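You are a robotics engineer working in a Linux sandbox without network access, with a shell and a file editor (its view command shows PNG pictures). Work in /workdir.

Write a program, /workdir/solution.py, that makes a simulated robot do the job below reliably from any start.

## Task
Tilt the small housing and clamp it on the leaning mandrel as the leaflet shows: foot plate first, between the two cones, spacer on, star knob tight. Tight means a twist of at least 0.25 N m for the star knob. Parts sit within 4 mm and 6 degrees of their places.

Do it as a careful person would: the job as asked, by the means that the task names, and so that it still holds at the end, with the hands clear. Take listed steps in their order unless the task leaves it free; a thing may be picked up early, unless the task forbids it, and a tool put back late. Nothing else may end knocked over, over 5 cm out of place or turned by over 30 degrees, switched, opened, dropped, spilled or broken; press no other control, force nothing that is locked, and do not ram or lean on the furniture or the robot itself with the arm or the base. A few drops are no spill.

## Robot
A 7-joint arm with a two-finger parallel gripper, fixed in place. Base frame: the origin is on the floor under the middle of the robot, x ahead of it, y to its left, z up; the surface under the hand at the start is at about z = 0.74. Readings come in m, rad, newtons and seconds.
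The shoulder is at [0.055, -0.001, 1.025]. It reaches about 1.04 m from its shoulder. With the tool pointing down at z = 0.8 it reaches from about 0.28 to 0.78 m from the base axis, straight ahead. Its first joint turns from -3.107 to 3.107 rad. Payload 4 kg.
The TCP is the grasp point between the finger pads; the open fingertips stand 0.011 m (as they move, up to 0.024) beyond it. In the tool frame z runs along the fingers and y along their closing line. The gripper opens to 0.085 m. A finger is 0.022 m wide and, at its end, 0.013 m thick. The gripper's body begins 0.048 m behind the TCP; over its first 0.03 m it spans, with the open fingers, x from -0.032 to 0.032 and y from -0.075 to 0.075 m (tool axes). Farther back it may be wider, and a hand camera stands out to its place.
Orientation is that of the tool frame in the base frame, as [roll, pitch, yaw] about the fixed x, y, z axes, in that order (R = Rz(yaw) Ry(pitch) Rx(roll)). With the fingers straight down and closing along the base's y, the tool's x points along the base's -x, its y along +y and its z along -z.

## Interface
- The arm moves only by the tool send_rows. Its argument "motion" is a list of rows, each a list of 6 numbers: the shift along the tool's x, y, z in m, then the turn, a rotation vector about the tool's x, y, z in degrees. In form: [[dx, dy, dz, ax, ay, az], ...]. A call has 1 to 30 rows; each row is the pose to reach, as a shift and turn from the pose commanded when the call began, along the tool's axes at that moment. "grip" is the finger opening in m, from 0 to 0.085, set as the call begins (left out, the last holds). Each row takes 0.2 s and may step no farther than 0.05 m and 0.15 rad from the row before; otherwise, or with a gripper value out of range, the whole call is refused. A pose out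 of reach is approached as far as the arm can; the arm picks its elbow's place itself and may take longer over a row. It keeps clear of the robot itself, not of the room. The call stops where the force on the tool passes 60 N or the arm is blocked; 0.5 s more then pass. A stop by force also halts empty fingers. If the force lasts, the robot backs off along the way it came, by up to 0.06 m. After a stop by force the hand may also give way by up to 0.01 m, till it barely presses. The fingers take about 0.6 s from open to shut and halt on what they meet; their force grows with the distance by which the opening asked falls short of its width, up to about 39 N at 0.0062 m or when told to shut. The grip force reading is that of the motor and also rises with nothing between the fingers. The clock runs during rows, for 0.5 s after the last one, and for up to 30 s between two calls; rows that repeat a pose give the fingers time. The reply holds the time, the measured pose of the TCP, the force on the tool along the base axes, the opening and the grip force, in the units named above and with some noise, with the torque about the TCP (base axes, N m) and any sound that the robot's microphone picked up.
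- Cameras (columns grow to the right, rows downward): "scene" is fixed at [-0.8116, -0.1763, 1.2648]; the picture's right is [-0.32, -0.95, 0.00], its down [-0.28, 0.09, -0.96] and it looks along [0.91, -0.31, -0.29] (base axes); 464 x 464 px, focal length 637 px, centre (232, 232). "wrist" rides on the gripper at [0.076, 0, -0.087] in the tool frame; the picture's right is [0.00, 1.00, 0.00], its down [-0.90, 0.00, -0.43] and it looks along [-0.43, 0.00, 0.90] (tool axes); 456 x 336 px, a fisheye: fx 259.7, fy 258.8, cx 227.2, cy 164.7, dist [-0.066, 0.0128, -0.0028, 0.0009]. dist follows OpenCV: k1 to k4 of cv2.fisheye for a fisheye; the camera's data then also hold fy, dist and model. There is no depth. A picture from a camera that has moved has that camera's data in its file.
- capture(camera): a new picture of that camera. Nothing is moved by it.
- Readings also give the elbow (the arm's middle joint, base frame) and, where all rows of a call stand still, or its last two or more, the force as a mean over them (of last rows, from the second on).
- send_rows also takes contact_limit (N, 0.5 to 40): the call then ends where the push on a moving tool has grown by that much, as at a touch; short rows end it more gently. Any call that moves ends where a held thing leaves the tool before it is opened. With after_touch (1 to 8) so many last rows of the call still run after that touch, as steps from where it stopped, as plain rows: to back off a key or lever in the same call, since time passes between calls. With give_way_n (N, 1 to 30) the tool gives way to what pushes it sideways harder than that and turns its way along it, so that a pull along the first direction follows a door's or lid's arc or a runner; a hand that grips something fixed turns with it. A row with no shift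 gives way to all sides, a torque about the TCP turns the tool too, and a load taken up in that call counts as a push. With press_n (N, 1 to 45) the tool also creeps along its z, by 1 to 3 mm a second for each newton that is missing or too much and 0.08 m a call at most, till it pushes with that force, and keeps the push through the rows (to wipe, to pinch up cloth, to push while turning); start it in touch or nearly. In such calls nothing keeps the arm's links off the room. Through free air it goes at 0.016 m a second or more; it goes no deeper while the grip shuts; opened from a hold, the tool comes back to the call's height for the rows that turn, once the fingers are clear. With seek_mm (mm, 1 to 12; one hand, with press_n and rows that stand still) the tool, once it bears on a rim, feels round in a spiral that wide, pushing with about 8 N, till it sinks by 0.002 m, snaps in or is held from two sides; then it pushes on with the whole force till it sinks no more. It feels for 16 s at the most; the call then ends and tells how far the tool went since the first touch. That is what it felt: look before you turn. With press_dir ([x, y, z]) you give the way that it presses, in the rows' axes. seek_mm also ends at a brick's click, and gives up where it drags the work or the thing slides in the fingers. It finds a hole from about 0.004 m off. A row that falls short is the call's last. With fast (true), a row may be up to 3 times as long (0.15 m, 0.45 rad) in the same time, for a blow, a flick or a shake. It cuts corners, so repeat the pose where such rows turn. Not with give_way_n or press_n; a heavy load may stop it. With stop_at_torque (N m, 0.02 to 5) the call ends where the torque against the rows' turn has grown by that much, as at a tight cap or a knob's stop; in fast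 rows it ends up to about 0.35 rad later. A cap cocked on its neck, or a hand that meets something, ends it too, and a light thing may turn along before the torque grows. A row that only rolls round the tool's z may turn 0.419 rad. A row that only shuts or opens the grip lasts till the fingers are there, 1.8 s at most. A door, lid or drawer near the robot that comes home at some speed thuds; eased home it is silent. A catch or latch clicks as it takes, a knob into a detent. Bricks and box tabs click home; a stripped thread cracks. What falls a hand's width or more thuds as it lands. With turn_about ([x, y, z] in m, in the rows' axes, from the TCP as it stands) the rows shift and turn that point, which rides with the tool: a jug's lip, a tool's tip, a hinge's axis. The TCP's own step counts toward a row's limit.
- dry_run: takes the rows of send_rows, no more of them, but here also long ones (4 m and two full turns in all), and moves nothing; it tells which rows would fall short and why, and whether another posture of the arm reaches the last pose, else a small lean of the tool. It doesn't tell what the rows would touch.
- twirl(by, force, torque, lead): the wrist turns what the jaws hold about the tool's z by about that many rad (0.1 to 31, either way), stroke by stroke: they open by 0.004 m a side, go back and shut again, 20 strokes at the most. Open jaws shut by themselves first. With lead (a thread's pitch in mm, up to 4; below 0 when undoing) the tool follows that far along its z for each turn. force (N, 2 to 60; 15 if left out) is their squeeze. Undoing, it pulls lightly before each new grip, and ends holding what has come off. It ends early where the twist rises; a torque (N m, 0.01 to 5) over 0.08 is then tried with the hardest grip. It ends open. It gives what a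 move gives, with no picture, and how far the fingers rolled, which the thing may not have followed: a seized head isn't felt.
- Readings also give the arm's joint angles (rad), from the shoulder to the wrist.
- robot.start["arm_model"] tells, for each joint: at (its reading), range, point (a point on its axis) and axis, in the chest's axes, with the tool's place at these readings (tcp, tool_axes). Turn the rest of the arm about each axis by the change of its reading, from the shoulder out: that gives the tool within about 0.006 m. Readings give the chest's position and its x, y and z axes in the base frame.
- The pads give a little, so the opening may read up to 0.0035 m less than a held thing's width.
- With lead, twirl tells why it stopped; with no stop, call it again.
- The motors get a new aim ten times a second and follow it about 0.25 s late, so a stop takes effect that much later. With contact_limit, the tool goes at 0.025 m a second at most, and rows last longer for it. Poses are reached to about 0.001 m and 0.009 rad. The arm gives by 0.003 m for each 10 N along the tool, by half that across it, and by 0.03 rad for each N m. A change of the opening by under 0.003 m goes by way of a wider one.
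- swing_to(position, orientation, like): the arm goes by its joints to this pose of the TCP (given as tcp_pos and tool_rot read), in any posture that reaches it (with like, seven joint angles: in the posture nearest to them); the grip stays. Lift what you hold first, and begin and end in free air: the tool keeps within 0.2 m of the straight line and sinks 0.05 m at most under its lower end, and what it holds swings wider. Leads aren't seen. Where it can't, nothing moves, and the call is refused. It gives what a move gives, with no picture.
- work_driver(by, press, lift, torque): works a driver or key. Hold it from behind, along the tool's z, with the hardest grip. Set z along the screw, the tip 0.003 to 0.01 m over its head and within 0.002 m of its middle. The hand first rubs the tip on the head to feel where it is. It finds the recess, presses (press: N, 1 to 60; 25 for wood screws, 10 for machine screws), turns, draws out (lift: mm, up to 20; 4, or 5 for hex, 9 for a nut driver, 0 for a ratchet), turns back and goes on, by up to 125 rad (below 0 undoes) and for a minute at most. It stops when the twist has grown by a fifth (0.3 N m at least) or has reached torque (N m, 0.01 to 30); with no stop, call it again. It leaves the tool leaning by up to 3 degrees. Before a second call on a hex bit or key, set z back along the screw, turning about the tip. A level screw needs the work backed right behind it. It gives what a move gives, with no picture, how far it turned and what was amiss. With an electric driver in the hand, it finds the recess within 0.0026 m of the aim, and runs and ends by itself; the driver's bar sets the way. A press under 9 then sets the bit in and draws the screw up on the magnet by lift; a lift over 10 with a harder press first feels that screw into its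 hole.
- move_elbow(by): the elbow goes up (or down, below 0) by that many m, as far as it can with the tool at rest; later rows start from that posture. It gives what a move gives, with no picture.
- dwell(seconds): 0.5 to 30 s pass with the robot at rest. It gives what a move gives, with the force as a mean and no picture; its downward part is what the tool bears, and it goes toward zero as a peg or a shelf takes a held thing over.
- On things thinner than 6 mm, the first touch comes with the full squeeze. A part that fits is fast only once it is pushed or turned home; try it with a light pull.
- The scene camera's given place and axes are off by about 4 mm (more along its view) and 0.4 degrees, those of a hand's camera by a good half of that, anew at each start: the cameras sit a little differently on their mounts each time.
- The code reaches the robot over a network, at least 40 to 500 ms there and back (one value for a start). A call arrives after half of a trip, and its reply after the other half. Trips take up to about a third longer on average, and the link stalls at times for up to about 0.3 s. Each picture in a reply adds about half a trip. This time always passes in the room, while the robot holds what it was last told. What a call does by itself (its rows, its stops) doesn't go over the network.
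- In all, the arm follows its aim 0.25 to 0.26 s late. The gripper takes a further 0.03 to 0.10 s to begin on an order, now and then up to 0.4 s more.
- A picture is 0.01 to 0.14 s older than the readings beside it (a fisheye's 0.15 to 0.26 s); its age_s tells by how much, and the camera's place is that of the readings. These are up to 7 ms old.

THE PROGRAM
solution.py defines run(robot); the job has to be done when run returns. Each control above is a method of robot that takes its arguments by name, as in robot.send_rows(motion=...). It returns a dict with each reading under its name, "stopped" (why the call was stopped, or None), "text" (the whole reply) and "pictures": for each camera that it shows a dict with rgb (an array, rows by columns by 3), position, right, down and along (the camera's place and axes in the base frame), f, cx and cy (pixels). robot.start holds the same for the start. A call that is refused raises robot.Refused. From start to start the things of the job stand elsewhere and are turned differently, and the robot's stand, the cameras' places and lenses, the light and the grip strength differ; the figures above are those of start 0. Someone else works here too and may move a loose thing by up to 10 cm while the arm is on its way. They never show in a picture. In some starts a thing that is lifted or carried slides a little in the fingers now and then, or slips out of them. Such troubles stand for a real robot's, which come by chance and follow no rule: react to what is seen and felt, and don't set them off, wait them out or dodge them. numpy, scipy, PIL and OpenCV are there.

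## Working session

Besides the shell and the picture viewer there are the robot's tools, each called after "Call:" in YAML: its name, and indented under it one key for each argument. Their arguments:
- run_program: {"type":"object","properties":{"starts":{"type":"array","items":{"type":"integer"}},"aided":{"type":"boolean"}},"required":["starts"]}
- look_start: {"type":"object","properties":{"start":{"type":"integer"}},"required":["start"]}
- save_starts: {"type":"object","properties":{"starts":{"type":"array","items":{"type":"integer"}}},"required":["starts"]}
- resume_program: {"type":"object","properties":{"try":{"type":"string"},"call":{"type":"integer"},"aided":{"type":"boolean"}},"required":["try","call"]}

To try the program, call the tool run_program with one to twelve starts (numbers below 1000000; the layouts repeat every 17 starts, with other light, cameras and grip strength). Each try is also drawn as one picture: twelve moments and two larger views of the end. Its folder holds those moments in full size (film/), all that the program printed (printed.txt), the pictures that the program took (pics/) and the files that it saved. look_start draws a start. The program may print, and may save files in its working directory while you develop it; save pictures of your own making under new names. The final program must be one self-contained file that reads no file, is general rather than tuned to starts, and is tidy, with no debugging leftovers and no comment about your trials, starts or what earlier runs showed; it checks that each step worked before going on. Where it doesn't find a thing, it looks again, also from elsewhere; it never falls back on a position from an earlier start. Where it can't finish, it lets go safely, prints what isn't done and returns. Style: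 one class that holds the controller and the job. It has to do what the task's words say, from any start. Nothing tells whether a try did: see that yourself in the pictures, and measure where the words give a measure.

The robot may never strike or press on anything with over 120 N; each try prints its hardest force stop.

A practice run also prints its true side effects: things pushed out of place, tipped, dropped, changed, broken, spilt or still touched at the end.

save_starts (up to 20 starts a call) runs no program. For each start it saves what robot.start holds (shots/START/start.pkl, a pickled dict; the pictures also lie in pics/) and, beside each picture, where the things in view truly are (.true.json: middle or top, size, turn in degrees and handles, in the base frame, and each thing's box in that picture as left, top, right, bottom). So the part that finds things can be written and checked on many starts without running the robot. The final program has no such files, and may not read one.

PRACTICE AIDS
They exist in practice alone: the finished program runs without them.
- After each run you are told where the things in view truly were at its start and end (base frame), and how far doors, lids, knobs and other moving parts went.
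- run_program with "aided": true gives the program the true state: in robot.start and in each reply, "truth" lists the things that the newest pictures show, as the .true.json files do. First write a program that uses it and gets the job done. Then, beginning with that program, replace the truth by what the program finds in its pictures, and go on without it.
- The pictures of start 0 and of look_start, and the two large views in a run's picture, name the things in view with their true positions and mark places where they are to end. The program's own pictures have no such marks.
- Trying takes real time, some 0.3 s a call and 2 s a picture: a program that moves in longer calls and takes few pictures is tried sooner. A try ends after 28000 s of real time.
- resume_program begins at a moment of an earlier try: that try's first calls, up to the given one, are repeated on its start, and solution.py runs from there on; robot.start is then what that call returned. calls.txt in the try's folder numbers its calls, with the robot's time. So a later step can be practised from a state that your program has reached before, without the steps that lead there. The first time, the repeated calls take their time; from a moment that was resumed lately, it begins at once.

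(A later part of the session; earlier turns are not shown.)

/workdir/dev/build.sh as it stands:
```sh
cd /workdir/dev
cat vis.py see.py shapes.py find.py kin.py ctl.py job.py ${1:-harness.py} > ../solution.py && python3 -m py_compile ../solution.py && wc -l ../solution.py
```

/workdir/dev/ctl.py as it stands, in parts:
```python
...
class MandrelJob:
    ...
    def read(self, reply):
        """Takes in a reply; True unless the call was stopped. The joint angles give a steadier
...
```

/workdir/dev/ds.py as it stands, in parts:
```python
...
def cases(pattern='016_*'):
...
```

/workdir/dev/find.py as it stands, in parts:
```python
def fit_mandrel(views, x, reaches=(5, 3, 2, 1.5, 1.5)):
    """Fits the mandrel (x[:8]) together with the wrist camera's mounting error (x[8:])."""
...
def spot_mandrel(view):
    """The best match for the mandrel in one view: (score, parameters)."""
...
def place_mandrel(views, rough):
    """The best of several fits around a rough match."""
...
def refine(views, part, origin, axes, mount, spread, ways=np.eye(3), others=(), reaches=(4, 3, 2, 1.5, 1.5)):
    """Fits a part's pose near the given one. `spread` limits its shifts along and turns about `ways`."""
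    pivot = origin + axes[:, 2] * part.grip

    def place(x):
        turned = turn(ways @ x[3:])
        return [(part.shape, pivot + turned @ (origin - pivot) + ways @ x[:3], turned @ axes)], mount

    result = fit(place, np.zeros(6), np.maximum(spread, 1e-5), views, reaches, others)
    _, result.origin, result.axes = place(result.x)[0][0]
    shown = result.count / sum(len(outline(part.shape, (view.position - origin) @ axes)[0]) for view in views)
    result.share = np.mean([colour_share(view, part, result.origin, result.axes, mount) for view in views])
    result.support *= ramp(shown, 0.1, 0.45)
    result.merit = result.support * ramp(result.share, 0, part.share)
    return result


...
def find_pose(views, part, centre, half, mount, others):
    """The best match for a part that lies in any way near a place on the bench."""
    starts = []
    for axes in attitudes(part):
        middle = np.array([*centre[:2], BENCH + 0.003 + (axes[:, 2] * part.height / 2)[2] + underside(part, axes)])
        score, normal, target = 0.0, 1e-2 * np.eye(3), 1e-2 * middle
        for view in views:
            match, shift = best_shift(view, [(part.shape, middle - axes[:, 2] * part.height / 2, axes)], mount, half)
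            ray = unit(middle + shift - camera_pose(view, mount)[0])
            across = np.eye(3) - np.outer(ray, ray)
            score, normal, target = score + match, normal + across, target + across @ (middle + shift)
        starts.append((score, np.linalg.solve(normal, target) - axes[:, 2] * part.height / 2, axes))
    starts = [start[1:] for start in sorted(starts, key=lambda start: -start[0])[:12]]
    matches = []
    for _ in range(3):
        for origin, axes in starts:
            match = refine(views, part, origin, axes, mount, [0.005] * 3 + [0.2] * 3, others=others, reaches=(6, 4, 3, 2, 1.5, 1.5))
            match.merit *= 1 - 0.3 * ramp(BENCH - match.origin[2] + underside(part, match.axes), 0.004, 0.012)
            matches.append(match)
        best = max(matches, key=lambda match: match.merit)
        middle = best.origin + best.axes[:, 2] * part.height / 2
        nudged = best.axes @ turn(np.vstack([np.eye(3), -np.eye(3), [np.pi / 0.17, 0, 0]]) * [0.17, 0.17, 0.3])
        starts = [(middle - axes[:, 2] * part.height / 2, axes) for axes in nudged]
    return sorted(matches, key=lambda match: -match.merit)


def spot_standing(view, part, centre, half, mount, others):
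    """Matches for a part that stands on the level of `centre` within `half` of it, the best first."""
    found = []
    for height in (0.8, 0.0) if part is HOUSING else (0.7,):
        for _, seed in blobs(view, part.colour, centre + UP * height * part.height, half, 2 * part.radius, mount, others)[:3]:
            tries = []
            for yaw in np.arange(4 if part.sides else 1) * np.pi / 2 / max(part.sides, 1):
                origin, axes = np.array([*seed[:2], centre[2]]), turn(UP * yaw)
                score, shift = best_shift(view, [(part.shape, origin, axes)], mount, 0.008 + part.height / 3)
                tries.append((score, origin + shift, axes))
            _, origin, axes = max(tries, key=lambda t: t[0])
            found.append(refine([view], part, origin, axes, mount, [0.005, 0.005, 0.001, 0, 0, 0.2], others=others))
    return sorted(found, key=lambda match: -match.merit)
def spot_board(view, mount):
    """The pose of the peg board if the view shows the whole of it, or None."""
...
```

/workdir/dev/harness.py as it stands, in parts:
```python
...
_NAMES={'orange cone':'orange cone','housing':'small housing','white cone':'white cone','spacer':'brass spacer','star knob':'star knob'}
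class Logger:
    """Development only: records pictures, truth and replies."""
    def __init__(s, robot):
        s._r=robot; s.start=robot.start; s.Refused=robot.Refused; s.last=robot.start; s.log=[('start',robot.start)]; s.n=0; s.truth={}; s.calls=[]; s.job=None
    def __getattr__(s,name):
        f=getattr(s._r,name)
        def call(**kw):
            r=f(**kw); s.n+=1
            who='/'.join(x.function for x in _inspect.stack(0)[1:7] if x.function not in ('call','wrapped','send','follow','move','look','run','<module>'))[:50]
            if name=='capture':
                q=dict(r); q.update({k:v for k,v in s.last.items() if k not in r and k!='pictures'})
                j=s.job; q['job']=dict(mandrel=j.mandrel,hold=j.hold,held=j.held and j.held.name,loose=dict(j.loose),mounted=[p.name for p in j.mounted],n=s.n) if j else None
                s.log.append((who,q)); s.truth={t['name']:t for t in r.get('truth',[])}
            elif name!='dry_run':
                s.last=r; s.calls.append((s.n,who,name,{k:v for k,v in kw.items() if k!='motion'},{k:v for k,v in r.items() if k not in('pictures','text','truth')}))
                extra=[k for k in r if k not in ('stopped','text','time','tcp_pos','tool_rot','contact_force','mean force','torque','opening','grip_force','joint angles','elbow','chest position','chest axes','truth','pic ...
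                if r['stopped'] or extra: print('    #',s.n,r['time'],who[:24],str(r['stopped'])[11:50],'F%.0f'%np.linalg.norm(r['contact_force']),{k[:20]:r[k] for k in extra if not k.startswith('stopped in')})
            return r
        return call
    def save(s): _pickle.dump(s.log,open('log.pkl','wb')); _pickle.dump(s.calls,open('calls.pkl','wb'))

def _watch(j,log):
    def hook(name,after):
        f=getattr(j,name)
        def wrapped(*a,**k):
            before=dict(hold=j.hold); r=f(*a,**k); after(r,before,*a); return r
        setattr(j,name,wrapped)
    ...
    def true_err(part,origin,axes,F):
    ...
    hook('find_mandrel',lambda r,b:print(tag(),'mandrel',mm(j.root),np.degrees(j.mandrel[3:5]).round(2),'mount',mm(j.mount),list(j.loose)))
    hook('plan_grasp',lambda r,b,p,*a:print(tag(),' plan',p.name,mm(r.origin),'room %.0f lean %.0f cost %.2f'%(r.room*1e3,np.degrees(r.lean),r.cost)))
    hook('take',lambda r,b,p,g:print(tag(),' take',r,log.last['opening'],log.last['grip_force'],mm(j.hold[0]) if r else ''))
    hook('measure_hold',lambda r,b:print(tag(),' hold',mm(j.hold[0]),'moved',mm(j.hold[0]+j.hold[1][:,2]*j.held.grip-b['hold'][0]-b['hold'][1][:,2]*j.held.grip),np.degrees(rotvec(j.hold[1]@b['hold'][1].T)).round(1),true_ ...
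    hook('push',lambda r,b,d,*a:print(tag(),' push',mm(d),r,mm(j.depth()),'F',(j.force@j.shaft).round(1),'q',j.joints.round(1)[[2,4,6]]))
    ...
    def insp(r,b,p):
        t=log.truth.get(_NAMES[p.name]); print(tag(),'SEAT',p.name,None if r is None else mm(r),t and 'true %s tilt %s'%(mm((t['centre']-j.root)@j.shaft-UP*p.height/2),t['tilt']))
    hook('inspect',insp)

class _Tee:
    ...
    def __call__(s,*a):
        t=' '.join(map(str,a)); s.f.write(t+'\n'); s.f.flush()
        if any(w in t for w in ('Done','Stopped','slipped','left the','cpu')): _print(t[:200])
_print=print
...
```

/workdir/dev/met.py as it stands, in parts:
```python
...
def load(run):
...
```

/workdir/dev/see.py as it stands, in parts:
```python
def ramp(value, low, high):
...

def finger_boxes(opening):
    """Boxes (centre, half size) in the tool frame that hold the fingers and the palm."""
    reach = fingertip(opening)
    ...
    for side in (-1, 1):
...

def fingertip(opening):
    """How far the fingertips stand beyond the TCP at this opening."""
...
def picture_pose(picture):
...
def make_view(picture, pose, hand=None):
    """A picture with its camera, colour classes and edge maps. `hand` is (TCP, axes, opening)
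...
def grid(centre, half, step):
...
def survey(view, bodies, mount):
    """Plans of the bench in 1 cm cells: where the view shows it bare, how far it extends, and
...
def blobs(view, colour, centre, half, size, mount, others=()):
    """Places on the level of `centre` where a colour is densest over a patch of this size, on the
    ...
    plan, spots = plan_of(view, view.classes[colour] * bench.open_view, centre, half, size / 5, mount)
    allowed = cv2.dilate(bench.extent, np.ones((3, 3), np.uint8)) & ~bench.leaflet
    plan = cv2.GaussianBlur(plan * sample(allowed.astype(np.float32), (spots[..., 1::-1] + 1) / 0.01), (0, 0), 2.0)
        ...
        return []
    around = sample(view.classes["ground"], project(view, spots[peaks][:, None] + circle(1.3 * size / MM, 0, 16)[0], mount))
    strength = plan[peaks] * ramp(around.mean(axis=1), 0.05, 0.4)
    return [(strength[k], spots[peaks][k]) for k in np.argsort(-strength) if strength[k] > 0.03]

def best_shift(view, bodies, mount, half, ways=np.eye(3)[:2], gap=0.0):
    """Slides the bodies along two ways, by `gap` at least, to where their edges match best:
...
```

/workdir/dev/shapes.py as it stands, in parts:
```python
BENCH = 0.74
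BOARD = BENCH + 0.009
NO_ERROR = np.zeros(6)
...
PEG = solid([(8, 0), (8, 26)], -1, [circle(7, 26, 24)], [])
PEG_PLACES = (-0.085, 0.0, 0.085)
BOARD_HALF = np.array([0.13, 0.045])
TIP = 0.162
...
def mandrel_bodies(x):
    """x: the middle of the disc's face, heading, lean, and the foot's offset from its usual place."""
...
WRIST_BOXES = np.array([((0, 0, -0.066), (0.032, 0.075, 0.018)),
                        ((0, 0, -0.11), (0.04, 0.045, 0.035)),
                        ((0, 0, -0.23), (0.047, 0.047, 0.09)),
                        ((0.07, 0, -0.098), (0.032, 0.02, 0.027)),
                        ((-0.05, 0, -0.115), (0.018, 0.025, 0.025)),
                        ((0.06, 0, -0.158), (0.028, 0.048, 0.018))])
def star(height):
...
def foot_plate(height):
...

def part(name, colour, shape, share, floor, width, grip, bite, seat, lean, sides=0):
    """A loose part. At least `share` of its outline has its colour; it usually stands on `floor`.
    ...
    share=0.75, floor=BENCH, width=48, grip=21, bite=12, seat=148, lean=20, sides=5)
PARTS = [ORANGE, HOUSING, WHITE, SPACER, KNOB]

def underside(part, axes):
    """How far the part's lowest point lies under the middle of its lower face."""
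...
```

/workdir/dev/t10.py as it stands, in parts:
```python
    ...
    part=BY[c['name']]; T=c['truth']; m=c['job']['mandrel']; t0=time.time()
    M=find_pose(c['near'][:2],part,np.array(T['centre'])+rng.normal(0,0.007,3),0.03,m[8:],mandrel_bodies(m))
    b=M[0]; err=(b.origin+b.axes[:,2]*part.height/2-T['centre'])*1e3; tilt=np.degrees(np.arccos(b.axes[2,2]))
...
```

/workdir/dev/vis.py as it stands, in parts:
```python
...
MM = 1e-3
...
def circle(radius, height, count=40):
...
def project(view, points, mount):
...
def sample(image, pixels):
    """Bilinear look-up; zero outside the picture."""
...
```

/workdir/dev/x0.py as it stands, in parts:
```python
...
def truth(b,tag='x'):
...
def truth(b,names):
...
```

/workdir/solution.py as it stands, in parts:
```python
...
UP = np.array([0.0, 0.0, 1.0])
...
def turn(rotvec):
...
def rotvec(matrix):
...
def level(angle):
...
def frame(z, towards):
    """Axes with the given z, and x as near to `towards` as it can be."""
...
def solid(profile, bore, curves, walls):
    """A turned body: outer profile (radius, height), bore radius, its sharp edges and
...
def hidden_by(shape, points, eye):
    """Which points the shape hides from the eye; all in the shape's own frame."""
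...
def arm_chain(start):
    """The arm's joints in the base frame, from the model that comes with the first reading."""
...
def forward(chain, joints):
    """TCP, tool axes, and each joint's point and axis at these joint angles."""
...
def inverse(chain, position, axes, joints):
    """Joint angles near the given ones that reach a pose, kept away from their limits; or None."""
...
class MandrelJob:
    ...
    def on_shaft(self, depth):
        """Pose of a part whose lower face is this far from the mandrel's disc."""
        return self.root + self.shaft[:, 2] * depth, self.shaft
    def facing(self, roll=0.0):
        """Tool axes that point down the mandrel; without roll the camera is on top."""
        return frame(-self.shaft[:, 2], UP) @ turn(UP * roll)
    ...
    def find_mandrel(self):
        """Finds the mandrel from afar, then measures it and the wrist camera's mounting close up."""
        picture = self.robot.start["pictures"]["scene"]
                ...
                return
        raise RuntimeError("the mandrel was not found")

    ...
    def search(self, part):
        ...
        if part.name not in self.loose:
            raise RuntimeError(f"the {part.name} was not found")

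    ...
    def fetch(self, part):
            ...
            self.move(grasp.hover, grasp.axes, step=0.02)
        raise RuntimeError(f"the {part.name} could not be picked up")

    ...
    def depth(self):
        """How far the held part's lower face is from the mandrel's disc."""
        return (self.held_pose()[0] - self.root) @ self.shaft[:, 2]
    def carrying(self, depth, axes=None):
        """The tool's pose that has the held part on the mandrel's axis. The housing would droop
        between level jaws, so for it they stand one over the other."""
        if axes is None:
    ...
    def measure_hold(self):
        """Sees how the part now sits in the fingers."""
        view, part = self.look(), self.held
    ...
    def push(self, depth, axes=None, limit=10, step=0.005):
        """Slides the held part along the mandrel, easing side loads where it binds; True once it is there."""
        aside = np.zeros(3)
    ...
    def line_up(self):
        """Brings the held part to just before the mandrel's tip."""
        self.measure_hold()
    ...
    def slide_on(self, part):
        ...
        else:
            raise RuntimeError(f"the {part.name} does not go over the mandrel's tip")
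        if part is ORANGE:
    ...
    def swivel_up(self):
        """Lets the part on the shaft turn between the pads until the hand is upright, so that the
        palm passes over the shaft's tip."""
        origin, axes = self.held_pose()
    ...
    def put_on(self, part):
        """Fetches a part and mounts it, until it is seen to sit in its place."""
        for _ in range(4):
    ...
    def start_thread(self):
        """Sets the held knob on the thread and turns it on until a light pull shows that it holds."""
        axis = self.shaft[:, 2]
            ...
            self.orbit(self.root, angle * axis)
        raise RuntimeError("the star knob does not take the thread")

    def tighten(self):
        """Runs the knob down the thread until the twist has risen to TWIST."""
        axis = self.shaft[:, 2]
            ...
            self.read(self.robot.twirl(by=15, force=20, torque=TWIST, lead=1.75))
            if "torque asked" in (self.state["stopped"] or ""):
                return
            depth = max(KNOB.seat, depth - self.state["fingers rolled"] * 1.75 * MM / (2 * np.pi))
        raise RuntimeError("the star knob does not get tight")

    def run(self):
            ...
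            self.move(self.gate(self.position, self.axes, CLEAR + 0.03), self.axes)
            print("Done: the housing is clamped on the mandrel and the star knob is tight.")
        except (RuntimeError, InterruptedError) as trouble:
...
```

```bash
cd /workdir/dev; python3 - <<'EOF'
s=open('see.py').read()
s=s.replace("allowed = cv2.dilate(bench.extent, np.ones((3, 3), np.uint8)) & ~bench.leaflet","allowed = cv2.erode(bench.extent, np.ones((3, 3), np.uint8)) & ~bench.leaflet")
s=s.replace('''    around = sample(view.classes["ground"], project(view, spots[peaks][:, None] + circle(1.3 * size / MM, 0, 16)[0], mount))
    strength = plan[peaks] * ramp(around.mean(axis=1), 0.05, 0.4)
''','''    ring = project(view, spots[peaks][:, None] + circle(1.3 * size / MM, 0, 16)[0], mount)
    ground, alike = (sample(image, ring).mean(axis=1) for image in (view.classes["ground"], view.classes[colour] * bench.open_view))
    strength = plan[peaks] * ramp(ground, 0.05, 0.4) * (1 - 0.7 * ramp(alike, 0.05, 0.3))
''')
open('see.py','w').write(s)
EOF
python3 t16.py | sort -k2,2 -s | grep -v -e orange -e spacer
```

```text
1 housin 100 [0.75] [d6 0.22] [0.09] [0.05] | [d19 0.20] [0.09] [0.06] [0.04] | 0.0s
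10 housin 95 [d24 0.33] [0.17] [0.10] [0.09] | [d27 0.32] | 0.0s
13 housin 11 [d6 0.54] [0.28] [0.16] [0.05] | [d1 0.40] [0.22] [0.09] | 0.0s
14 housin 100 [0.71] [d38 0.13] [0.11] [0.04] | [d38 0.12] [0.06] | 0.0s
16 housin 95 [0.55] [0.53] [d30 0.24] [0.07] | [d20 0.45] [d43 0.11] [0.07] | 0.0s
2 housin 95 [d26 0.28] [0.27] [0.20] [0.10] | [d13 0.54] [0.13] [0.05] | 0.0s
3 housin 95 [0.65] [d11 0.56] [0.10] [0.04] | [d14 0.53] [0.15] | 0.0s
5 housin 92 [d2 0.69] [0.52] [0.52] [0.09] | [d19 0.73] [0.07] | 0.0s
8 housin 95 [0.56] [0.54] [d18 0.18] [0.07] | [d19 0.26] [0.04] [0.03] | 0.0s
9 housin 95 [d6 0.65] [0.33] [0.29] [0.22] | [d31 0.60] [0.14] | 0.0s
1 star k 44 [d10 0.52] [0.26] [0.09] [0.09] | [d2 0.55] [0.09] [0.05] [0.04] | 0.0s
10 star k 48 [d4 0.63] [0.20] [0.17] [0.13] | [d2 0.48] [0.09] | 0.0s
13 star k 180 [d3 0.39] [0.06] [0.03] | [d17 0.37] [0.10] | 0.0s
14 star k 48 [d1 0.51] [0.05] [0.04] [0.04] | [d2 0.43] [0.10] [0.08] [0.06] | 0.0s
15 star k 90 [d1 0.35] [0.19] [0.17] [0.15] | [d7 0.38] [0.05] [0.03] | 0.0s
16 star k 90 [d9 0.45] [0.10] [0.08] [0.07] | [d18 0.48] [0.05] [0.03] | 0.0s
17 star k 180 [d3 0.38] [0.13] [0.10] [0.08] | [d19 0.40] [0.05] [0.05] [0.04] | 0.0s
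2 star k 0 [d1 0.61] [0.16] [0.08] [0.03] | [d2 0.65] [0.04] | 0.0s
3 star k 4 [0.24] [d13 0.23] [0.07] [0.05] | [d2 0.57] [0.04] [0.03] | 0.0s
5 star k 90 [d3 0.33] [0.24] [0.16] [0.12] | [0.16] [0.08] [0.08] | 0.0s
8 star k 0 [d3 0.60] [0.34] [0.11] [0.10] | [d2 0.65] [0.32] [0.15] | 0.0s
9 star k 90 [d8 0.47] [0.17] [0.15] [0.11] | [d12 0.55] [0.11] | 0.0s
1 white  55 [0.54] [d5 0.48] [0.05] [0.05] | [d10 0.59] [0.14] | 0.0s
10 white  180 [d17 0.40] [0.16] [0.05] [0.05] | [d19 0.44] | 0.0s
13 white  180 [d8 0.49] [0.06] | [d19 0.52] [0.04] | 0.0s
14 white  6 [d4 0.45] [0.09] [0.08] [0.03] | [d16 0.62] [0.13] | 0.0s
15 white  180 [0.54] [d4 0.47] [0.21] [0.09] | [d8 0.49] [0.27] | 0.0s
16 white  180 [0.46] [d6 0.44] [0.43] [0.43] | [d24 0.08] | 0.0s
17 white  180 [d10 0.49] [0.14] [0.08] [0.05] | [d8 0.41] | 0.0s
2 white  180 [d8 0.52] [0.27] [0.05] [0.03] | [d19 0.53] | 0.0s
3 white  55 [0.63] [d7 0.53] [0.08] | [d6 0.48] | 0.0s
5 white  0 [d7 0.51] [0.34] [0.34] | [d6 0.56] [0.09] | 0.0s
8 white  55 [0.52] [0.49] [d4 0.44] [0.44] | [d6 0.59] | 0.0s
9 white  0 [d3 0.55] [0.47] [0.25] [0.21] | [d6 0.60] [0.19] | 0.0s
```

```bash
cd /workdir/dev; python3 - <<'EOF'
s=open('shapes.py').read()
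a=s.index('def part('); b=s.index('PARTS = [')
s=s[:a]+'''def part(name, colour, shape, share, floor, seat, bands, slant, sides=0):
    """A loose part. At least `share` of its outline has its colour; it usually stands on `floor`.
    Mounted, its lower face is `seat` from the mandrel's disc. The pads can take it by its bands:
    (height over that face, width, how far the fingertips reach past it), all in mm. For mounting
    they take the first, with the hand within `slant` degrees of its axis. `sides`: 0 if it is round."""
    bands = [Record(height=h * MM, width=w * MM, bite=b * MM) for h, w, b in bands]
    return Record(name=name, colour=colour, shape=shape, share=share, floor=floor, seat=seat * MM, bands=bands,
                  band=bands[0], slant=np.radians(slant), sides=sides, height=shape.heights[-1], radius=shape.radii.max())


ORANGE = part("orange cone", "orange", solid(
    [(28, 0), (28, 9.6), (21.5, 9.6), (21.5, 34), (12.6, 54)], 8.3,
    [circle(28, 0), circle(28, 9.6), circle(21.5, 9.6), circle(12.6, 54), circle(8.4, 53, 30), circle(8.4, 0, 30)],
    [((21.5, 12), (21.5, 33)), ((20.6, 36), (13.5, 52))]),
    share=0.6, floor=BOARD, seat=0, bands=[(25, 43, 8), (5, 56, 11)], slant=25)
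HOUSING = part("housing", "steel", solid(
    [(34, 0), (34, 6), (25, 6), (25, 110)], 22.3,
    [foot_plate(6), foot_plate(0), circle(25, 110, 50), circle(22.3, 110, 50), circle(22.3, 0)],
    [((25, 12), (25, 108))]),
    share=0.15, floor=BENCH, seat=10, bands=[(99, 50, 11), (52, 50, 11), (3, 68, 11)], slant=25, sides=4)
WHITE = part("white cone", "white", solid(
    [(13, 0), (21.5, 18), (21.5, 22), (28, 22), (28, 34)], 8.3,
    [circle(13, 0, 30), circle(28, 22.4), circle(28, 34, 60), circle(8.2, 33.6, 30), circle(8.2, 0, 24)],
    [((13, 0), (21.5, 18)), ((28, 23), (28, 33))]),
    share=0.7, floor=BOARD, seat=98, bands=[(28, 56, 11)], slant=13)
SPACER = part("spacer", "brass", solid(
    [(15, 0), (15, 16)], 8.3,
    [circle(14.9, 0.3), circle(14.9, 16), circle(8.3, 16, 30), circle(8.3, 0, 24)],
    [((15, 1), (15, 15))]),
    share=0.3, floor=BOARD, seat=132, bands=[(9.5, 30, 6.5)], slant=13)
KNOB = part("star knob", "black", solid(
    [(12, 0), (12, 12), (21, 12), (21, 28)], 6,
    [star(28), star(12), circle(6.3, 28, 20), circle(12, 0, 36), circle(6.3, 0, 20)],
    [((12, 1), (12, 11))]),
    share=0.65, floor=BENCH, seat=148, bands=[(21, 48, 12)], slant=20, sides=5)
'''+s[b:]
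open('shapes.py','w').write(s)
s=open('find.py').read()
s=s.replace("part.grip","part.band.height")
open('find.py','w').write(s)
EOF
cat > ctl.py <<'EOF'


def wrap(angle, period=2 * np.pi):
    return (angle + period / 2) % period - period / 2


def bearing(v):
    return np.arctan2(v[1], v[0])


def swivel(start, end):
    """The shortest turn, as a rotation vector, that takes one direction into another."""
    axis = np.cross(start, end)
    return axis / max(np.linalg.norm(axis), 1e-9) * np.arctan2(np.linalg.norm(axis), np.dot(start, end))


def pointing_down(yaw, lean=0.0):
    """Tool axes with x along `yaw` and the fingers leaning that way by `lean`."""
    return frame(-UP, level(yaw)) @ turn([0, lean, 0])


def steps(poses, step):
    """Poses along straight legs through the given ones, near enough to each other for one row each."""
    path = [poses[0]]
    for position, axes in poses[1:]:
        origin, turned = path[-1]
        twist = rotvec(axes @ turned.T)
        count = int(max(np.linalg.norm(position - origin) / step, np.linalg.norm(twist) / 0.12)) + 1
        path += [(origin + (position - origin) * t, turn(twist * t) @ turned) for t in np.arange(1, count + 1) / count]
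    return path


def surface(shape, origin, axes):
    """Points all over a body, for measuring clearance."""
    heights = np.union1d(shape.heights, np.arange(shape.heights[0], shape.heights[-1], 0.008))
    radii = np.interp(heights, shape.heights, shape.radii)
    rings = [circle(r / MM, h / MM, 8 + int(600 * r))[0] for r, h in zip(radii, heights)]
    return origin + np.vstack([shape.points[::2], *rings]) @ axes.T


def hand_boxes(opening):
    return np.vstack([finger_boxes(opening), WRIST_BOXES])


def lowest(boxes, axes):
    """The height of the boxes' lowest corner over the origin of their frame."""
    return np.min(boxes[:, 0] @ axes[2] - boxes[:, 1] @ np.abs(axes[2]))


def gaps(points, boxes, poses):
    """Each point's least distance, up to 0.03 m, from the boxes in any of the poses."""
    low, high = (boxes[:, 0] - boxes[:, 1]).min(axis=0), (boxes[:, 0] + boxes[:, 1]).max(axis=0)
    least = np.full(len(points), 0.03)
    for position, axes in poses:
        local = (points - position) @ axes
        near = ((local > low - 0.03) & (local < high + 0.03)).all(axis=1)
        outside = np.maximum(np.abs(local[near][:, None] - boxes[:, 0]) - boxes[:, 1], 0)
        least[near] = np.minimum(least[near], np.linalg.norm(outside, axis=2).min(axis=1))
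    return least


def clearance(points, boxes, poses):
    return gaps(points, boxes, poses).min(initial=0.03)


def load_clearance(points, part, hold, poses):
    """The least distance between the points and a part that rides with the tool, at `hold` in its frame."""
    least = 0.03
    for position, axes in poses:
        local = (points - position - axes @ hold[0]) @ (axes @ hold[1])
        outside = np.maximum(np.hypot(local[:, 0], local[:, 1]) - part.radius, 0)
        least = np.hypot(outside, local[:, 2] - np.clip(local[:, 2], 0, part.height)).min(initial=least)
    return least


def grasps(part, origin, axes):
    """Ways to take a part that lies so, with the hand from above and the jaws about level; the best first.
    Those by which it can be mounted come before those by which it must be stood up."""
    options = []
    rolls = np.arange(0, 2 * np.pi, np.pi / (10 if part is KNOB else 12))
    for band, roll, slant in product(part.bands, rolls, np.radians(np.arange(-180, 180, 6))):
        tool = axes @ pointing_down(roll, slant)
        if tool[2, 2] > -0.42 or abs(tool[2, 1]) > 0.5:
            continue
        cost = abs(tool[2, 1]) + 0.1 * wrap(bearing(np.cross(tool[:, 1], -UP)) - bearing(origin)) ** 2
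        if part.sides:
            cost += abs(wrap(roll, np.pi / (2 if part is HOUSING else 5)))
        if band is part.band and abs(slant) <= part.slant:
            cost += 1.5 * abs(slant)
        elif part is not HOUSING or band is not part.band or axes[2, 2] > 0.7:
            cost += 3 + 2 * max(slant - 1.1, -slant - 0.75, 0) + 0.3 * (1 + tool[2, 2]) + 0.3 * (band is not part.band)
        else:
            continue
        options.append(Record(cost=cost, band=band, axes=tool, spot=origin + axes[:, 2] * band.height))
    return options


OPEN = 0.085
SPREAD = 0.016
CLEAR = BENCH + 0.29
HOVER = BENCH + 0.15
TWIST = 0.5


class MandrelJob:
    """The controller and the job. InterruptedError: a step went wrong and is to be done again;
    RuntimeError: the job can't go on."""

    def __init__(self, robot):
        self.robot = robot
        self.chain = arm_chain(robot.start)
        self.held = None                     # the part in the fingers
        self.hold = None                     # its pose in the tool's frame
        self.read(robot.start)
        position, axes = picture_pose(robot.start["pictures"]["wrist"])
        self.camera = (position - self.position) @ self.axes, self.axes.T @ axes
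        self.mount = NO_ERROR                # the wrist camera's mounting error
        self.mandrel = self.root = self.shaft = self.board = None
        self.mounted = []
        self.loose = {}                      # poses of the loose parts, by name
        self.last_seen = {}                  # where to look first for those that are missing
        self.bumps = np.zeros((0, 3))        # places where the fingers met something
        self.clutter = np.zeros((0, 3))      # points on the leaflet
        self.bare = np.zeros((201, 201), bool)

    # ------------------------------------------------------------------ controller

    def read(self, reply):
        """Takes in a reply; True unless the call was stopped. The joint angles give a steadier
        pose than the pose reading does."""
        self.state = reply
        self.joints = np.array(reply["joint angles"])
        self.position, self.axes = forward(self.chain, self.joints)[:2]
        self.force = np.array(reply.get("mean force", reply["contact_force"]))
        if self.held is not None and reply["opening"] < 0.015:
            raise InterruptedError(f"the {self.forget_load().name} slipped out of the fingers")
        return not reply["stopped"]

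    def held_pose(self):
        return self.position + self.axes @ self.hold[0], self.axes @ self.hold[1]

    def forget_load(self):
        part, (origin, axes), self.held = self.held, self.held_pose(), None
        self.last_seen[part.name] = origin + axes[:, 2] * part.height / 2
        return part

    def send(self, rows, **options):
        done = self.read(self.robot.send_rows(motion=np.asarray(rows, float).tolist(), **options))
        if not done and self.held is not None:
            self.pause()
        return done

    def pause(self):
        self.read(self.robot.send_rows(motion=[[0.0] * 6] * 3))

    def follow(self, poses, step=0.04, **options):
        """Goes through the poses in straight lines; True unless it was stopped."""
        path = steps([(self.position, self.axes), *poses], step)
        for first in range(0, len(path) - 1, 30):
            origin, turned = path[first]
            rows = [[*(p - origin) @ turned, *np.degrees(rotvec(turned.T @ a))] for p, a in path[first + 1:first + 31]]
            if not self.send(rows, **options):
                return False
        return True

    def move(self, position, axes, **options):
        return self.follow([(position, axes)], **options)

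    def orbit(self, pivot, twist):
        """Turns the hand about a point."""
        turns = turn(np.outer(np.linspace(0, 1, 2 + int(np.linalg.norm(twist) / 0.1))[1:], twist))
        return self.follow([(pivot + t @ (self.position - pivot), t @ self.axes) for t in turns])

    def settle(self, position, axes, within=0.8 * MM):
        """Works off what is left of the arm's error across the tool."""
        for _ in range(4):
            error, twist = position - self.position, rotvec(axes @ self.axes.T)
            if np.linalg.norm(error @ self.axes * [1, 1, 0.4]) < within and np.linalg.norm(twist) < 0.012:
                break
            share = max(0.5, 1 - MM / np.linalg.norm(error))
            self.follow([(self.position + share * error, turn(0.7 * twist) @ self.axes)] * 2, step=0.01)

    def grip(self, opening):
        self.send([[0] * 6], grip=float(np.clip(opening, 0, OPEN)))

    def back_off(self, distance=0.07):
        self.move(self.position - distance * self.axes[:, 2], self.axes, step=0.012)

    def let_go(self):
        """Opens the fingers till they pass all of the held part."""
        self.grip(max(self.state["opening"], 2 * self.forget_load().radius - 0.012) + SPREAD)

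    def posture(self, position, axes):
        """Joint angles for a pose with the elbow up and room to spare at every limit, or None."""
        upright = turn(swivel(axes[:, 2], -UP)) @ axes
        seed = np.array([bearing(position), 0.5, 0, 1.6, 0, 1.0, wrap(bearing(upright[:, 0]) - bearing(position))])
        joints = inverse(self.chain, position, axes, seed)
        if joints is None or np.abs(joints[:, None] - self.chain.range).min() < 0.15 or joints[3] < 0.4 or abs(joints[2]) > 1.0:
            return None
        return joints

    def gate(self, position, axes, height=CLEAR):
        """The point at `height` or above from which a pose is approached: back along the tool,
        and within easy reach."""
        point = position + axes[:, 2] * max(0.0, height - position[2]) / min(axes[2, 2], -0.6)
        point[2] = max(point[2], height)
        shoulder = self.chain.points[1]
        while max(np.linalg.norm(point + 0.31 * back - shoulder) for back in (UP, -axes[:, 2])) > 0.71 \
                and np.hypot(point[0], point[1]) > 0.4:
            point = point - 0.005 * level(bearing(point - shoulder))
        return point + level(bearing(point)) * max(0.0, 0.36 - np.hypot(point[0], point[1]))

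    def route(self, position, axes, height):
        """Poses that lead up to `height`, round the base with the hand or its load upright, and to a pose."""
        plumb = -self.hold[1][:, 2] if self.held is not None and self.hold[1][2, 2] < -0.85 else UP
        gates = [self.gate(self.position, self.axes, height), self.gate(position, axes, height)]
        upright = [turn(swivel(a @ plumb, -UP)) @ a for a in (self.axes, axes)]
        ends = np.array([[bearing(p), np.hypot(p[0], p[1]), p[2], wrap(bearing(a[:, 0]) - bearing(p))]
                         for p, a in zip(gates, upright)])
        ends[0, 3] = self.joints[6] + wrap(ends[0, 3] - self.joints[6])
        poses = [(gates[0], self.axes)]
        for azimuth, radius, z, roll in np.linspace(*ends, 2 + int(np.abs(ends[1] - ends[0]) @ [4, 0, 0, 1])):
            poses.append((level(azimuth) * radius + UP * z,
                          turn(UP * (azimuth + roll - bearing(upright[1][:, 0]))) @ upright[1]))
        return [*poses, (gates[1], axes), (position, axes)]

    def swing(self, position, axes):
        """Goes to a pose in free air by the joints, so that the elbow ends up."""
        joints = self.posture(position, axes)
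        try:
            return joints is not None and self.read(self.robot.swing_to(
                position=position.tolist(), like=joints.tolist(),
                orientation=Rotation.from_matrix(axes).as_euler("xyz").tolist()))
        except self.robot.Refused:
            return False

    def travel(self, position, axes):
        """Takes the empty hand to a pose, over everything on the bench."""
        poses = self.route(position, axes, CLEAR)
        twisted = abs(self.joints[2]) > 0.8 or self.joints[5] < 0
        if not (twisted and self.follow(poses[:1]) and self.swing(*poses[-2])):
            arrived = self.follow(poses[:-1])
            if (not arrived or abs(self.joints[2]) > 1.1) and self.position[2] > CLEAR - 0.03:
                arrived |= self.swing(*poses[-2])
            if not arrived:
                raise InterruptedError(f"the arm was stopped on its way ({self.state['stopped']})")
        if np.linalg.norm(position - poses[-2][0]) > 0.005 and not self.move(position, axes):
            raise InterruptedError(f"the arm was stopped on its way down ({self.state['stopped']})")

    def carry(self, position, axes):
        """Takes the held part to a pose, lifting it no higher than the things in between ask for."""
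        points, hand = np.vstack([self.obstacles(self.held), self.clutter]), hand_boxes(self.state["opening"])
        routes = []
        least = max(self.position[2], BENCH + max(0.07, np.linalg.norm(self.hold[0]) + 0.035))
        for height in least + np.arange(0, max(CLEAR + 0.13 - least, 0.01), 0.025):
            poses = self.route(position, axes, height)
            path = steps(poses, 0.02)
            ground = min(p[2] + lowest(hand, a) for p, a in path) - BOARD
            routes.append((min(clearance(points, hand, path), load_clearance(points, self.held, self.hold, path), ground, 0.018), poses))
            if routes[-1][0] == 0.018:
                break
        if not self.follow(max(routes, key=lambda route: route[0])[1], step=0.025):
            raise InterruptedError(f"the arm was stopped with the {self.held.name} ({self.state['stopped']})")

    def look(self):
        """A wrist picture, taken with the arm at rest."""
        self.pause()
        picture = self.robot.capture(camera="wrist")["pictures"]["wrist"]
        pose = self.position + self.axes @ self.camera[0], self.axes @ self.camera[1]
        return make_view(picture, pose, (self.position, self.axes, self.state["opening"]))

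    def look_around(self, azimuth, radius=0.56):
        """A wide view of the bench in one direction from the robot."""
        self.travel(level(azimuth) * radius + UP * (BENCH + 0.37), pointing_down(azimuth, 0.3))
        return self.look()

    def look_at(self, target, avoid, nearest=0.24):
        """A close view of a point, from a clear place and from a direction unlike those to avoid."""
        points, hand = np.vstack([self.obstacles(None), self.clutter]), hand_boxes(OPEN)
        around, options = target + circle(15, 15, 6)[0], []
        for yaw, lean, distance in product(np.arange(12) * np.pi / 6, (-0.3, 0.0), nearest + np.array([0, 0.06, 0.14])):
            axes = pointing_down(bearing(target) + yaw, lean)
            along = axes @ self.camera[1][:, 2]
            eye = target - distance * along
            hidden = np.any([hidden_by(shape, (around - o) @ a, (eye - o) @ a) for shape, o, a in self.fixture()], axis=0)
            cost = 6 * distance + lean + 0.04 * wrap(yaw) ** 2 + 2 * hidden.mean()
            cost += sum(2 * ramp(along @ other, 0.2, 1.0) ** 2 for other in avoid)
            options.append((cost, eye - axes @ self.camera[0], axes))
        for _, position, axes in sorted(options, key=lambda option: option[0]):
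            path = steps([(self.gate(position, axes), axes), (position, axes)], 0.02)
            if clearance(points, hand, path) > 0.025 and self.posture(position, axes) is not None:
                self.travel(position, axes)
                return self.look()
        return self.look_around(bearing(target))
EOF
cat > job.py <<'EOF'

    # ------------------------------------------------------------------ finding things

    def on_shaft(self, depth):
        """Pose of a part whose lower face is this far from the mandrel's disc."""
        return self.root + self.shaft[:, 2] * depth, self.shaft

    def facing(self, roll=0.0):
        """Tool axes that point down the mandrel; without roll the camera is on top."""
        return frame(-self.shaft[:, 2], UP) @ turn(UP * roll)

    def fixture(self):
        return mandrel_bodies(self.mandrel) + [(part.shape, *self.on_shaft(part.seat)) for part in self.mounted]

    def bodies(self, but):
        """The mandrel and all parts whose place is known, but one."""
        return self.fixture() + [(part.shape, *self.loose[part.name]) for part in PARTS
                                 if part is not but and part.name in self.loose]

    def obstacles(self, but):
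        pegs = [(PEG, self.board[0] + self.board[1][:, 0] * x, self.board[1]) for x in PEG_PLACES] if self.board else []
        return np.vstack([self.bumps, *(surface(*body) for body in self.bodies(but) + pegs)])

    def over_board(self, points):
        return self.board is not None and (np.abs((points - self.board[0]) @ self.board[1])[..., :2] < BOARD_HALF + 0.004).all(axis=-1).any()

    def accept_mandrel(self, result):
        self.mandrel, self.mount = result.x, result.x[8:]
        _, self.root, self.shaft = mandrel_bodies(result.x)[0]

    def find_mandrel(self):
        """Finds the mandrel from afar, then measures it and the wrist camera's mounting close up."""
        picture = self.robot.start["pictures"]["scene"]
        score, rough = spot_mandrel(make_view(picture, picture_pose(picture)))
        first = bearing(rough if score > 0.45 else self.position)
        for offset in (0.0, -0.6, 0.6, -1.2, 1.2, -1.8, 1.8):
            wide = [self.look_around(np.clip(first + offset, -2.6, 2.6))]
            score, rough = spot_mandrel(wide[0])
            if score < 0.3:
                continue
            wide.append(self.look_around(bearing(rough[:3] + 0.3 * level(rough[3]))))
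            result = place_mandrel(wide, rough)
            if result.support < 0.42:
                continue
            self.accept_mandrel(result)
            views = list(wide)
            for depth, roll in ((0.27, np.pi / 2), (0.21, np.pi / 2), (0.21, 0.0)):
                (self.travel if depth > 0.25 else self.move)(self.on_shaft(depth)[0], self.facing(roll))
                views.append(self.look())
                self.accept_mandrel(result := fit_mandrel(views, self.mandrel, (7, 5, 3, 2, 2, 1.5, 1.5)))
                if result.support < 0.42:
                    break
            else:
                for view in wide:
                    self.take_stock(view)
                return
        raise RuntimeError("the mandrel was not found")

    def note_bench(self, view):
        """Notes the peg board, the bare places and the leaflet, as a roof over the patch that it covers."""
        self.board = spot_board(view, self.mount) or self.board
        bench = survey(view, self.bodies(None), self.mount)
        self.bare |= bench.bare
        inward = 0.01 * cv2.distanceTransform(bench.leaflet, cv2.DIST_L2, 3)
        roof = (bench.spots + UP * 1.8 * inward[..., None])[(inward > 0) & (inward < 0.1)]
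        self.clutter = np.unique(np.vstack([self.clutter, roof]).round(2), axis=0)

    def sight(self, view, part, centre, half):
        """Looks for a part that stands on the level of `centre` and notes its pose; True if it was seen."""
        others = self.bodies(part)
        taken = [(origin, shape.radii.max()) for shape, origin, _ in others if origin[2] < BENCH + 0.03]
        for match in spot_standing(view, part, centre, half, self.mount, others):
            if match.merit > 0.55 and all(np.linalg.norm((match.origin - o)[:2]) > r for o, r in taken):
                self.loose[part.name] = match.origin, match.axes
                return True
        return False

    def take_stock(self, view):
        """Notes what a wide view shows of the bench and of the parts that wait on it."""
        self.note_bench(view)
        for part in (ORANGE, WHITE, SPACER, KNOB, HOUSING):
            if part not in self.mounted and part.name not in self.loose and part.name not in self.last_seen:
                self.sight(view, part, UP * part.floor, 0.95)

    def confirm(self, view, part):
        """Finds a loose part again at or near its noted place; True if it was seen."""
        origin, axes = self.loose[part.name]
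        if axes[2, 2] > 0.9999:
            return self.sight(view, part, origin, 0.15)
        match = refine([view], part, origin, axes, self.mount, [0.002] * 3 + [0.02] * 3, others=self.bodies(part))
        if match.merit > 0.45:
            self.loose[part.name] = match.origin, match.axes
        return match.merit > 0.45

    def examine(self, part, place, half):
        """Looks closely, from several sides, for a part that lies in any way within `half` of a place;
        True if it was found."""
        views, place = [], np.array([*place[:2], BENCH + 0.025])
        for count in range(3):
            views.append(self.look_at(place, [view.axes[:, 2] for view in views], 0.2 + max(part.height * 0.8, 0.04)))
            self.note_bench(views[-1])
            others = self.bodies(part)
            seeds = blobs(views[-1], part.colour, place, half, 2 * part.radius, self.mount, others)
            seeds = [(strength - np.linalg.norm(seed - place), seed) for strength, seed in seeds if strength > 0.1]
            if seeds and half > 0.04:
                place, half = max(seeds, key=lambda pair: pair[0])[1], 0.04
            if count == 0:
                continue
            match = find_pose(views, part, place, 0.01 + part.radius, self.mount, others)
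            if match.merit > (0.58 if count == 1 else 0.48):
                self.loose[part.name] = at_rest(part, match.origin, match.axes)
                return True
            if match.merit < 0.3:
                break
        return False

    def locate(self, part):
        """Makes sure that a loose part's pose is known: looks where it was last, then from more and
        more places, and examines each patch that could be the part."""
        near = self.last_seen.get(part.name)
        if part.name in self.loose or near is not None and self.examine(part, near, 0.13):
            return
        near = self.on_shaft(TIP)[0] if near is None else near
        for radius in (0.56, 0.44):
            tried = []
            for offset in (0.0, -0.4, 0.4, -0.85, 0.85):
                view = self.look_around(bearing(near) + offset, radius)
                self.take_stock(view)
                if part.name in self.loose:
                    return
                seeds = blobs(view, part.colour, UP * (BENCH + 0.025), 0.95, 2 * part.radius, self.mount, self.bodies(part))
                seeds = [(strength - 0.6 * np.linalg.norm((seed - near)[:2]), seed) for strength, seed in seeds
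                         if strength > 0.12 and all(np.linalg.norm(seed - other) > 0.04 for other in tried)]
                for _, seed in sorted(seeds, key=lambda pair: -pair[0])[:2]:
                    if self.examine(part, seed, 0.05):
                        return
                    tried.append(seed)
        raise RuntimeError(f"the {part.name} was not found")

    def lose(self, part):
        self.last_seen[part.name] = self.loose.pop(part.name)[0]

    # ------------------------------------------------------------------ picking up and setting down

    def fit_grasp(self, part, grasp, points):
        """Works out where the hand goes for a grasp; what its nearness to things costs, or None."""
        (origin, axes), band, tool = self.loose[part.name], grasp.band, grasp.axes
        grasp.opening = min(OPEN, band.width + SPREAD)
        shut, wide = hand_boxes(band.width), hand_boxes(grasp.opening)
        position = grasp.spot - tool[:, 2] * (fingertip(band.width) - band.bite)
        tips = np.array(list(product((-0.011, 0.011), (-1, 1), [0.02]))) * [1, band.width / 2 + 0.008, 1]
        floor = BOARD if self.over_board(position + tips @ tool.T) else BENCH
        lift = max(0.0, floor + 0.003 - position[2] - lowest(shut[PADS], tool))
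        grasp.position = position + UP * lift
        if lift * -tool[2, 2] > band.bite + 0.002 or lift * abs(tool[2, 0]) > 0.0085 \
                or grasp.position[2] + lowest(np.delete(wide, PADS, 0), tool) < floor + 0.006:
            return None
        own, here = surface(part.shape, origin, axes), [(grasp.position, tool)]
        if clearance(own, np.delete(shut, PADS, 0), here) < 0.003 or clearance(own, hand_boxes(band.width + 0.005)[PADS], here) == 0:
            return None
        grasp.hover = grasp.position - tool[:, 2] * np.clip((HOVER - grasp.position[2]) / -tool[2, 2], 0.07, 0.13)
        path = steps([*here, (grasp.hover, tool), (self.gate(grasp.hover, tool), tool)], 0.02)
        room = clearance(points, wide, path[:1])
        if room > 0.003:
            overhead = points[points[:, 2] > own[:, 2].max() + 0.01]
            hold = (origin - grasp.position) @ tool, tool.T @ axes
            room = min(clearance(points, wide, path), load_clearance(overhead, part, hold, path[1:6]) + 0.002)
        if room <= 0.003:
            return None
        crowding = np.sum(ramp(gaps(self.clutter, wide, path), 0.03, 0.0))
        return 1.5 * ramp(room, 0.02, 0.003) ** 2 + min(0.03 * crowding, 6) + 40 * lift

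    def plan_grasp(self, part):
        """The grasp of a loose part that best keeps hand and load clear of everything."""
        points, best = self.obstacles(part), Record(cost=np.inf)
        options = grasps(part, *self.loose[part.name])
        for grasp in options:
            grasp.cost -= 0.15 * (np.linalg.norm(rotvec(grasp.axes @ self.axes.T)) < 0.14)
        for grasp in sorted(options, key=lambda option: option.cost):
            if grasp.cost >= best.cost:
                break
            extra = self.fit_grasp(part, grasp, points)
            if extra is not None and grasp.cost + extra < best.cost \
                    and all(self.posture(point, grasp.axes) is not None for point in (grasp.position, grasp.hover)):
                grasp.cost += extra
                best = grasp
        if best.cost == np.inf:
            self.lose(part)
            raise InterruptedError(f"there is no room to take the {part.name}")
        return best

    def fetch(self, part):
        """Finds a loose part, checks on it from close by and picks it up so that it can be mounted."""
        for _ in range(12):
            self.locate(part)
            grasp = self.plan_grasp(part)
            self.travel(grasp.hover, grasp.axes)
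            self.grip(grasp.opening)
            view = self.look()
            self.board = spot_board(view, self.mount) or self.board
            if not self.confirm(view, part):
                self.lose(part)
                continue
            for other in PARTS:
                if other is not part and other.name in self.loose:
                    self.confirm(view, other)
            grasp = self.plan_grasp(part)
            if np.linalg.norm(grasp.hover - self.position) > 0.015 or np.linalg.norm(rotvec(grasp.axes @ self.axes.T)) > 0.15 \
                    or abs(grasp.opening - self.state["opening"]) > 0.004 or not self.take(part, grasp):
                continue
            if self.mountable():
                return
            self.set_down()
        raise InterruptedError(f"the {part.name} could not be picked up")

    def take(self, part, grasp):
        """Goes down over the part, centres the fingers on it, shuts them and lifts; False if that fails."""
        origin, axes = self.loose[part.name]
        self.follow([(grasp.hover, grasp.axes), (grasp.position - 0.045 * grasp.axes[:, 2], grasp.axes)], step=0.02)
        if self.move(grasp.position, grasp.axes, step=0.005, contact_limit=5):
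            spread = [0.003, 0.003, 0.0005, 0, 0, 0.05] if axes[2, 2] > 0.9999 else [0.003, 0.003, 0.001] + [0.02] * 3
            seen = refine([self.look()], part, origin, axes, self.mount, spread, others=self.bodies(part), reaches=(8, 5, 3, 2, 1.5))
            shift = (seen.origin + seen.axes[:, 2] * grasp.band.height - grasp.spot) * [1, 1, 0]
            if seen.support > 0.3 and np.linalg.norm(shift) < 0.006:
                self.settle(grasp.position + shift, grasp.axes)
                self.grip(0)
                if abs(self.state["opening"] - grasp.band.width) < 0.005:
                    self.held, self.hold = part, ((seen.origin - self.position) @ self.axes, self.axes.T @ seen.axes)
                    self.bumps = self.bumps[:0]
                    del self.loose[part.name]
                    rise = UP * (0.03 if origin[2] > BENCH + 0.004 and axes[2, 2] > 0.9 else 0.012)
                    self.move(self.position + rise, self.axes, step=0.008)
                    return True
                self.grip(grasp.opening)
            self.lose(part)
        else:
            tips = [(0, side * (grasp.opening / 2 + 0.006), fingertip(grasp.opening)) for side in (-1, 1)]
            self.bumps = np.vstack([self.bumps, self.position + tips @ self.axes.T])
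        self.move(grasp.hover, grasp.axes, step=0.02)
        return False

    def measure_hold(self):
        """Sees how the part now sits in the fingers."""
        view, part = self.look(), self.held
        origin, axes = self.held_pose()
        pivot = self.position + self.axes[:, 2] * (fingertip(self.state["opening"]) - part.band.bite)
        starts = []
        for tilt in np.arange(-0.7, 0.71, 0.1):
            turned = turn(self.axes[:, 1] * tilt)
            pose = pivot + turned @ (origin - pivot), turned @ axes
            score, shift = best_shift(view, [(part.shape, *pose)], self.mount, 0.012, self.axes.T[::2])
            starts.append((score, pose[0] + shift, pose[1]))
        starts = [(0.0, origin, axes), *sorted(starts, key=lambda start: -start[0])[:3]]
        matches = [refine([view], part, o, a, self.mount, [0.003, 0.001, 0.003, 0.01, 0.05, 0.03], self.axes,
                          reaches=(5, 3, 2, 1.5, 1.5)) for _, o, a in starts]
        matches[0].support += 0.03
        best = max(matches, key=lambda match: match.support)
        if best.support > 0.3:
            self.hold = (best.origin - self.position) @ self.axes, self.axes.T @ best.axes

    def slant(self):
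        """The hand's lean at which the held part is upright."""
        return np.arctan2(self.hold[1][0, 2], -self.hold[1][2, 2])

    def mountable(self):
        band = self.held.band
        return abs(self.slant()) < self.held.slant + 0.12 and abs(self.state["opening"] - band.width) < 0.005 \
            and (self.hold[0] + self.hold[1][:, 2] * band.height)[2] > -0.01

    def plan_set_down(self):
        """The tool's pose that has the held part on a free place nearby, as upright as the hand can lean."""
        (offset, attitude), points = self.hold, np.vstack([self.obstacles(self.held), self.clutter])
        hand = hand_boxes(self.state["opening"] + SPREAD)
        places = grid(UP * BENCH, 1.0, 0.01).reshape(201, 201, 3)[::3, ::3].reshape(-1, 3)
        room = 0.01 * cv2.distanceTransform(self.bare.astype(np.uint8), cv2.DIST_L2, 3)[::3, ::3].ravel()
        places, room = places[room > 0.04], room[room > 0.04]
        room = np.minimum(room, [np.linalg.norm((points - place)[:, :2], axis=1).min() for place in places])
        cost = np.linalg.norm((places - self.position)[:, :2], axis=1) + 6 * np.maximum(0.1 - room, 0) \
            + 3 * np.maximum(np.abs(np.hypot(places[:, 0], places[:, 1]) - 0.56) - 0.06, 0)
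        for lean in np.linspace(np.clip(self.slant(), -1.2, 1.2), 0, 13):
            leaning = pointing_down(0, lean)
            rest = underside(self.held, leaning @ attitude) - (leaning @ offset)[2]
            height = max(rest, 0.003 - lowest(hand, leaning))
            if lean and height > rest + 0.01:
                continue
            rolls = [1.4, -1.4, 1.7, -1.7, 1.1, -1.1, 2.0, -2.0]
            rolls = sorted(rolls + ([0.0, 0.6, -0.6] if abs(lean) < 0.4 else []), key=lambda roll: roll * self.joints[6] < 0)
            for place, roll in product(places[np.argsort(cost)[:20]], rolls):
                axes = pointing_down(bearing(place) + roll, lean)
                position = place + UP * height - axes @ offset * [1, 1, 0]
                back = position - 0.07 * axes[:, 2]
                path = steps([(p, axes) for p in (position + 0.05 * UP, position, back, self.gate(back, axes))], 0.025)
                if clearance(points, hand, path) > 0.02 and self.posture(position, axes) is not None:
                    return position, axes
        raise RuntimeError(f"there is no free place for the {self.held.name}")

    def set_down(self):
        """Sets the held part down on the bench, to take it anew."""
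        position, axes = self.plan_set_down()
        self.carry(position + 0.035 * UP, axes)
        self.measure_hold()
        self.move(position - 0.012 * UP, axes, step=0.004, contact_limit=3)
        self.let_go()
        self.back_off()

    # ------------------------------------------------------------------ at the mandrel

    def depth(self):
        """How far the held part's lower face is from the mandrel's disc."""
        return (self.held_pose()[0] - self.root) @ self.shaft[:, 2]

    def carrying(self, depth, axes=None):
        """The tool's pose that has the held part on the mandrel's axis. The housing would droop
        between level jaws, so for it they stand one over the other."""
        if axes is None:
            axes = self.facing(np.pi / 2 if self.held is HOUSING else 0.0) @ turn(swivel(self.hold[1][:, 2], -UP))
        return self.on_shaft(depth)[0] - axes @ self.hold[0], axes

    def push(self, depth, axes=None, limit=10, step=0.005):
        """Slides the held part along the mandrel, easing side loads where it binds; True once it is there."""
        aside = np.zeros(3)
        for _ in range(3):
            position, axes = self.carrying(depth, axes)
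            self.move(position + aside, axes, step=step, contact_limit=limit)
            if self.depth() < depth + 0.004:
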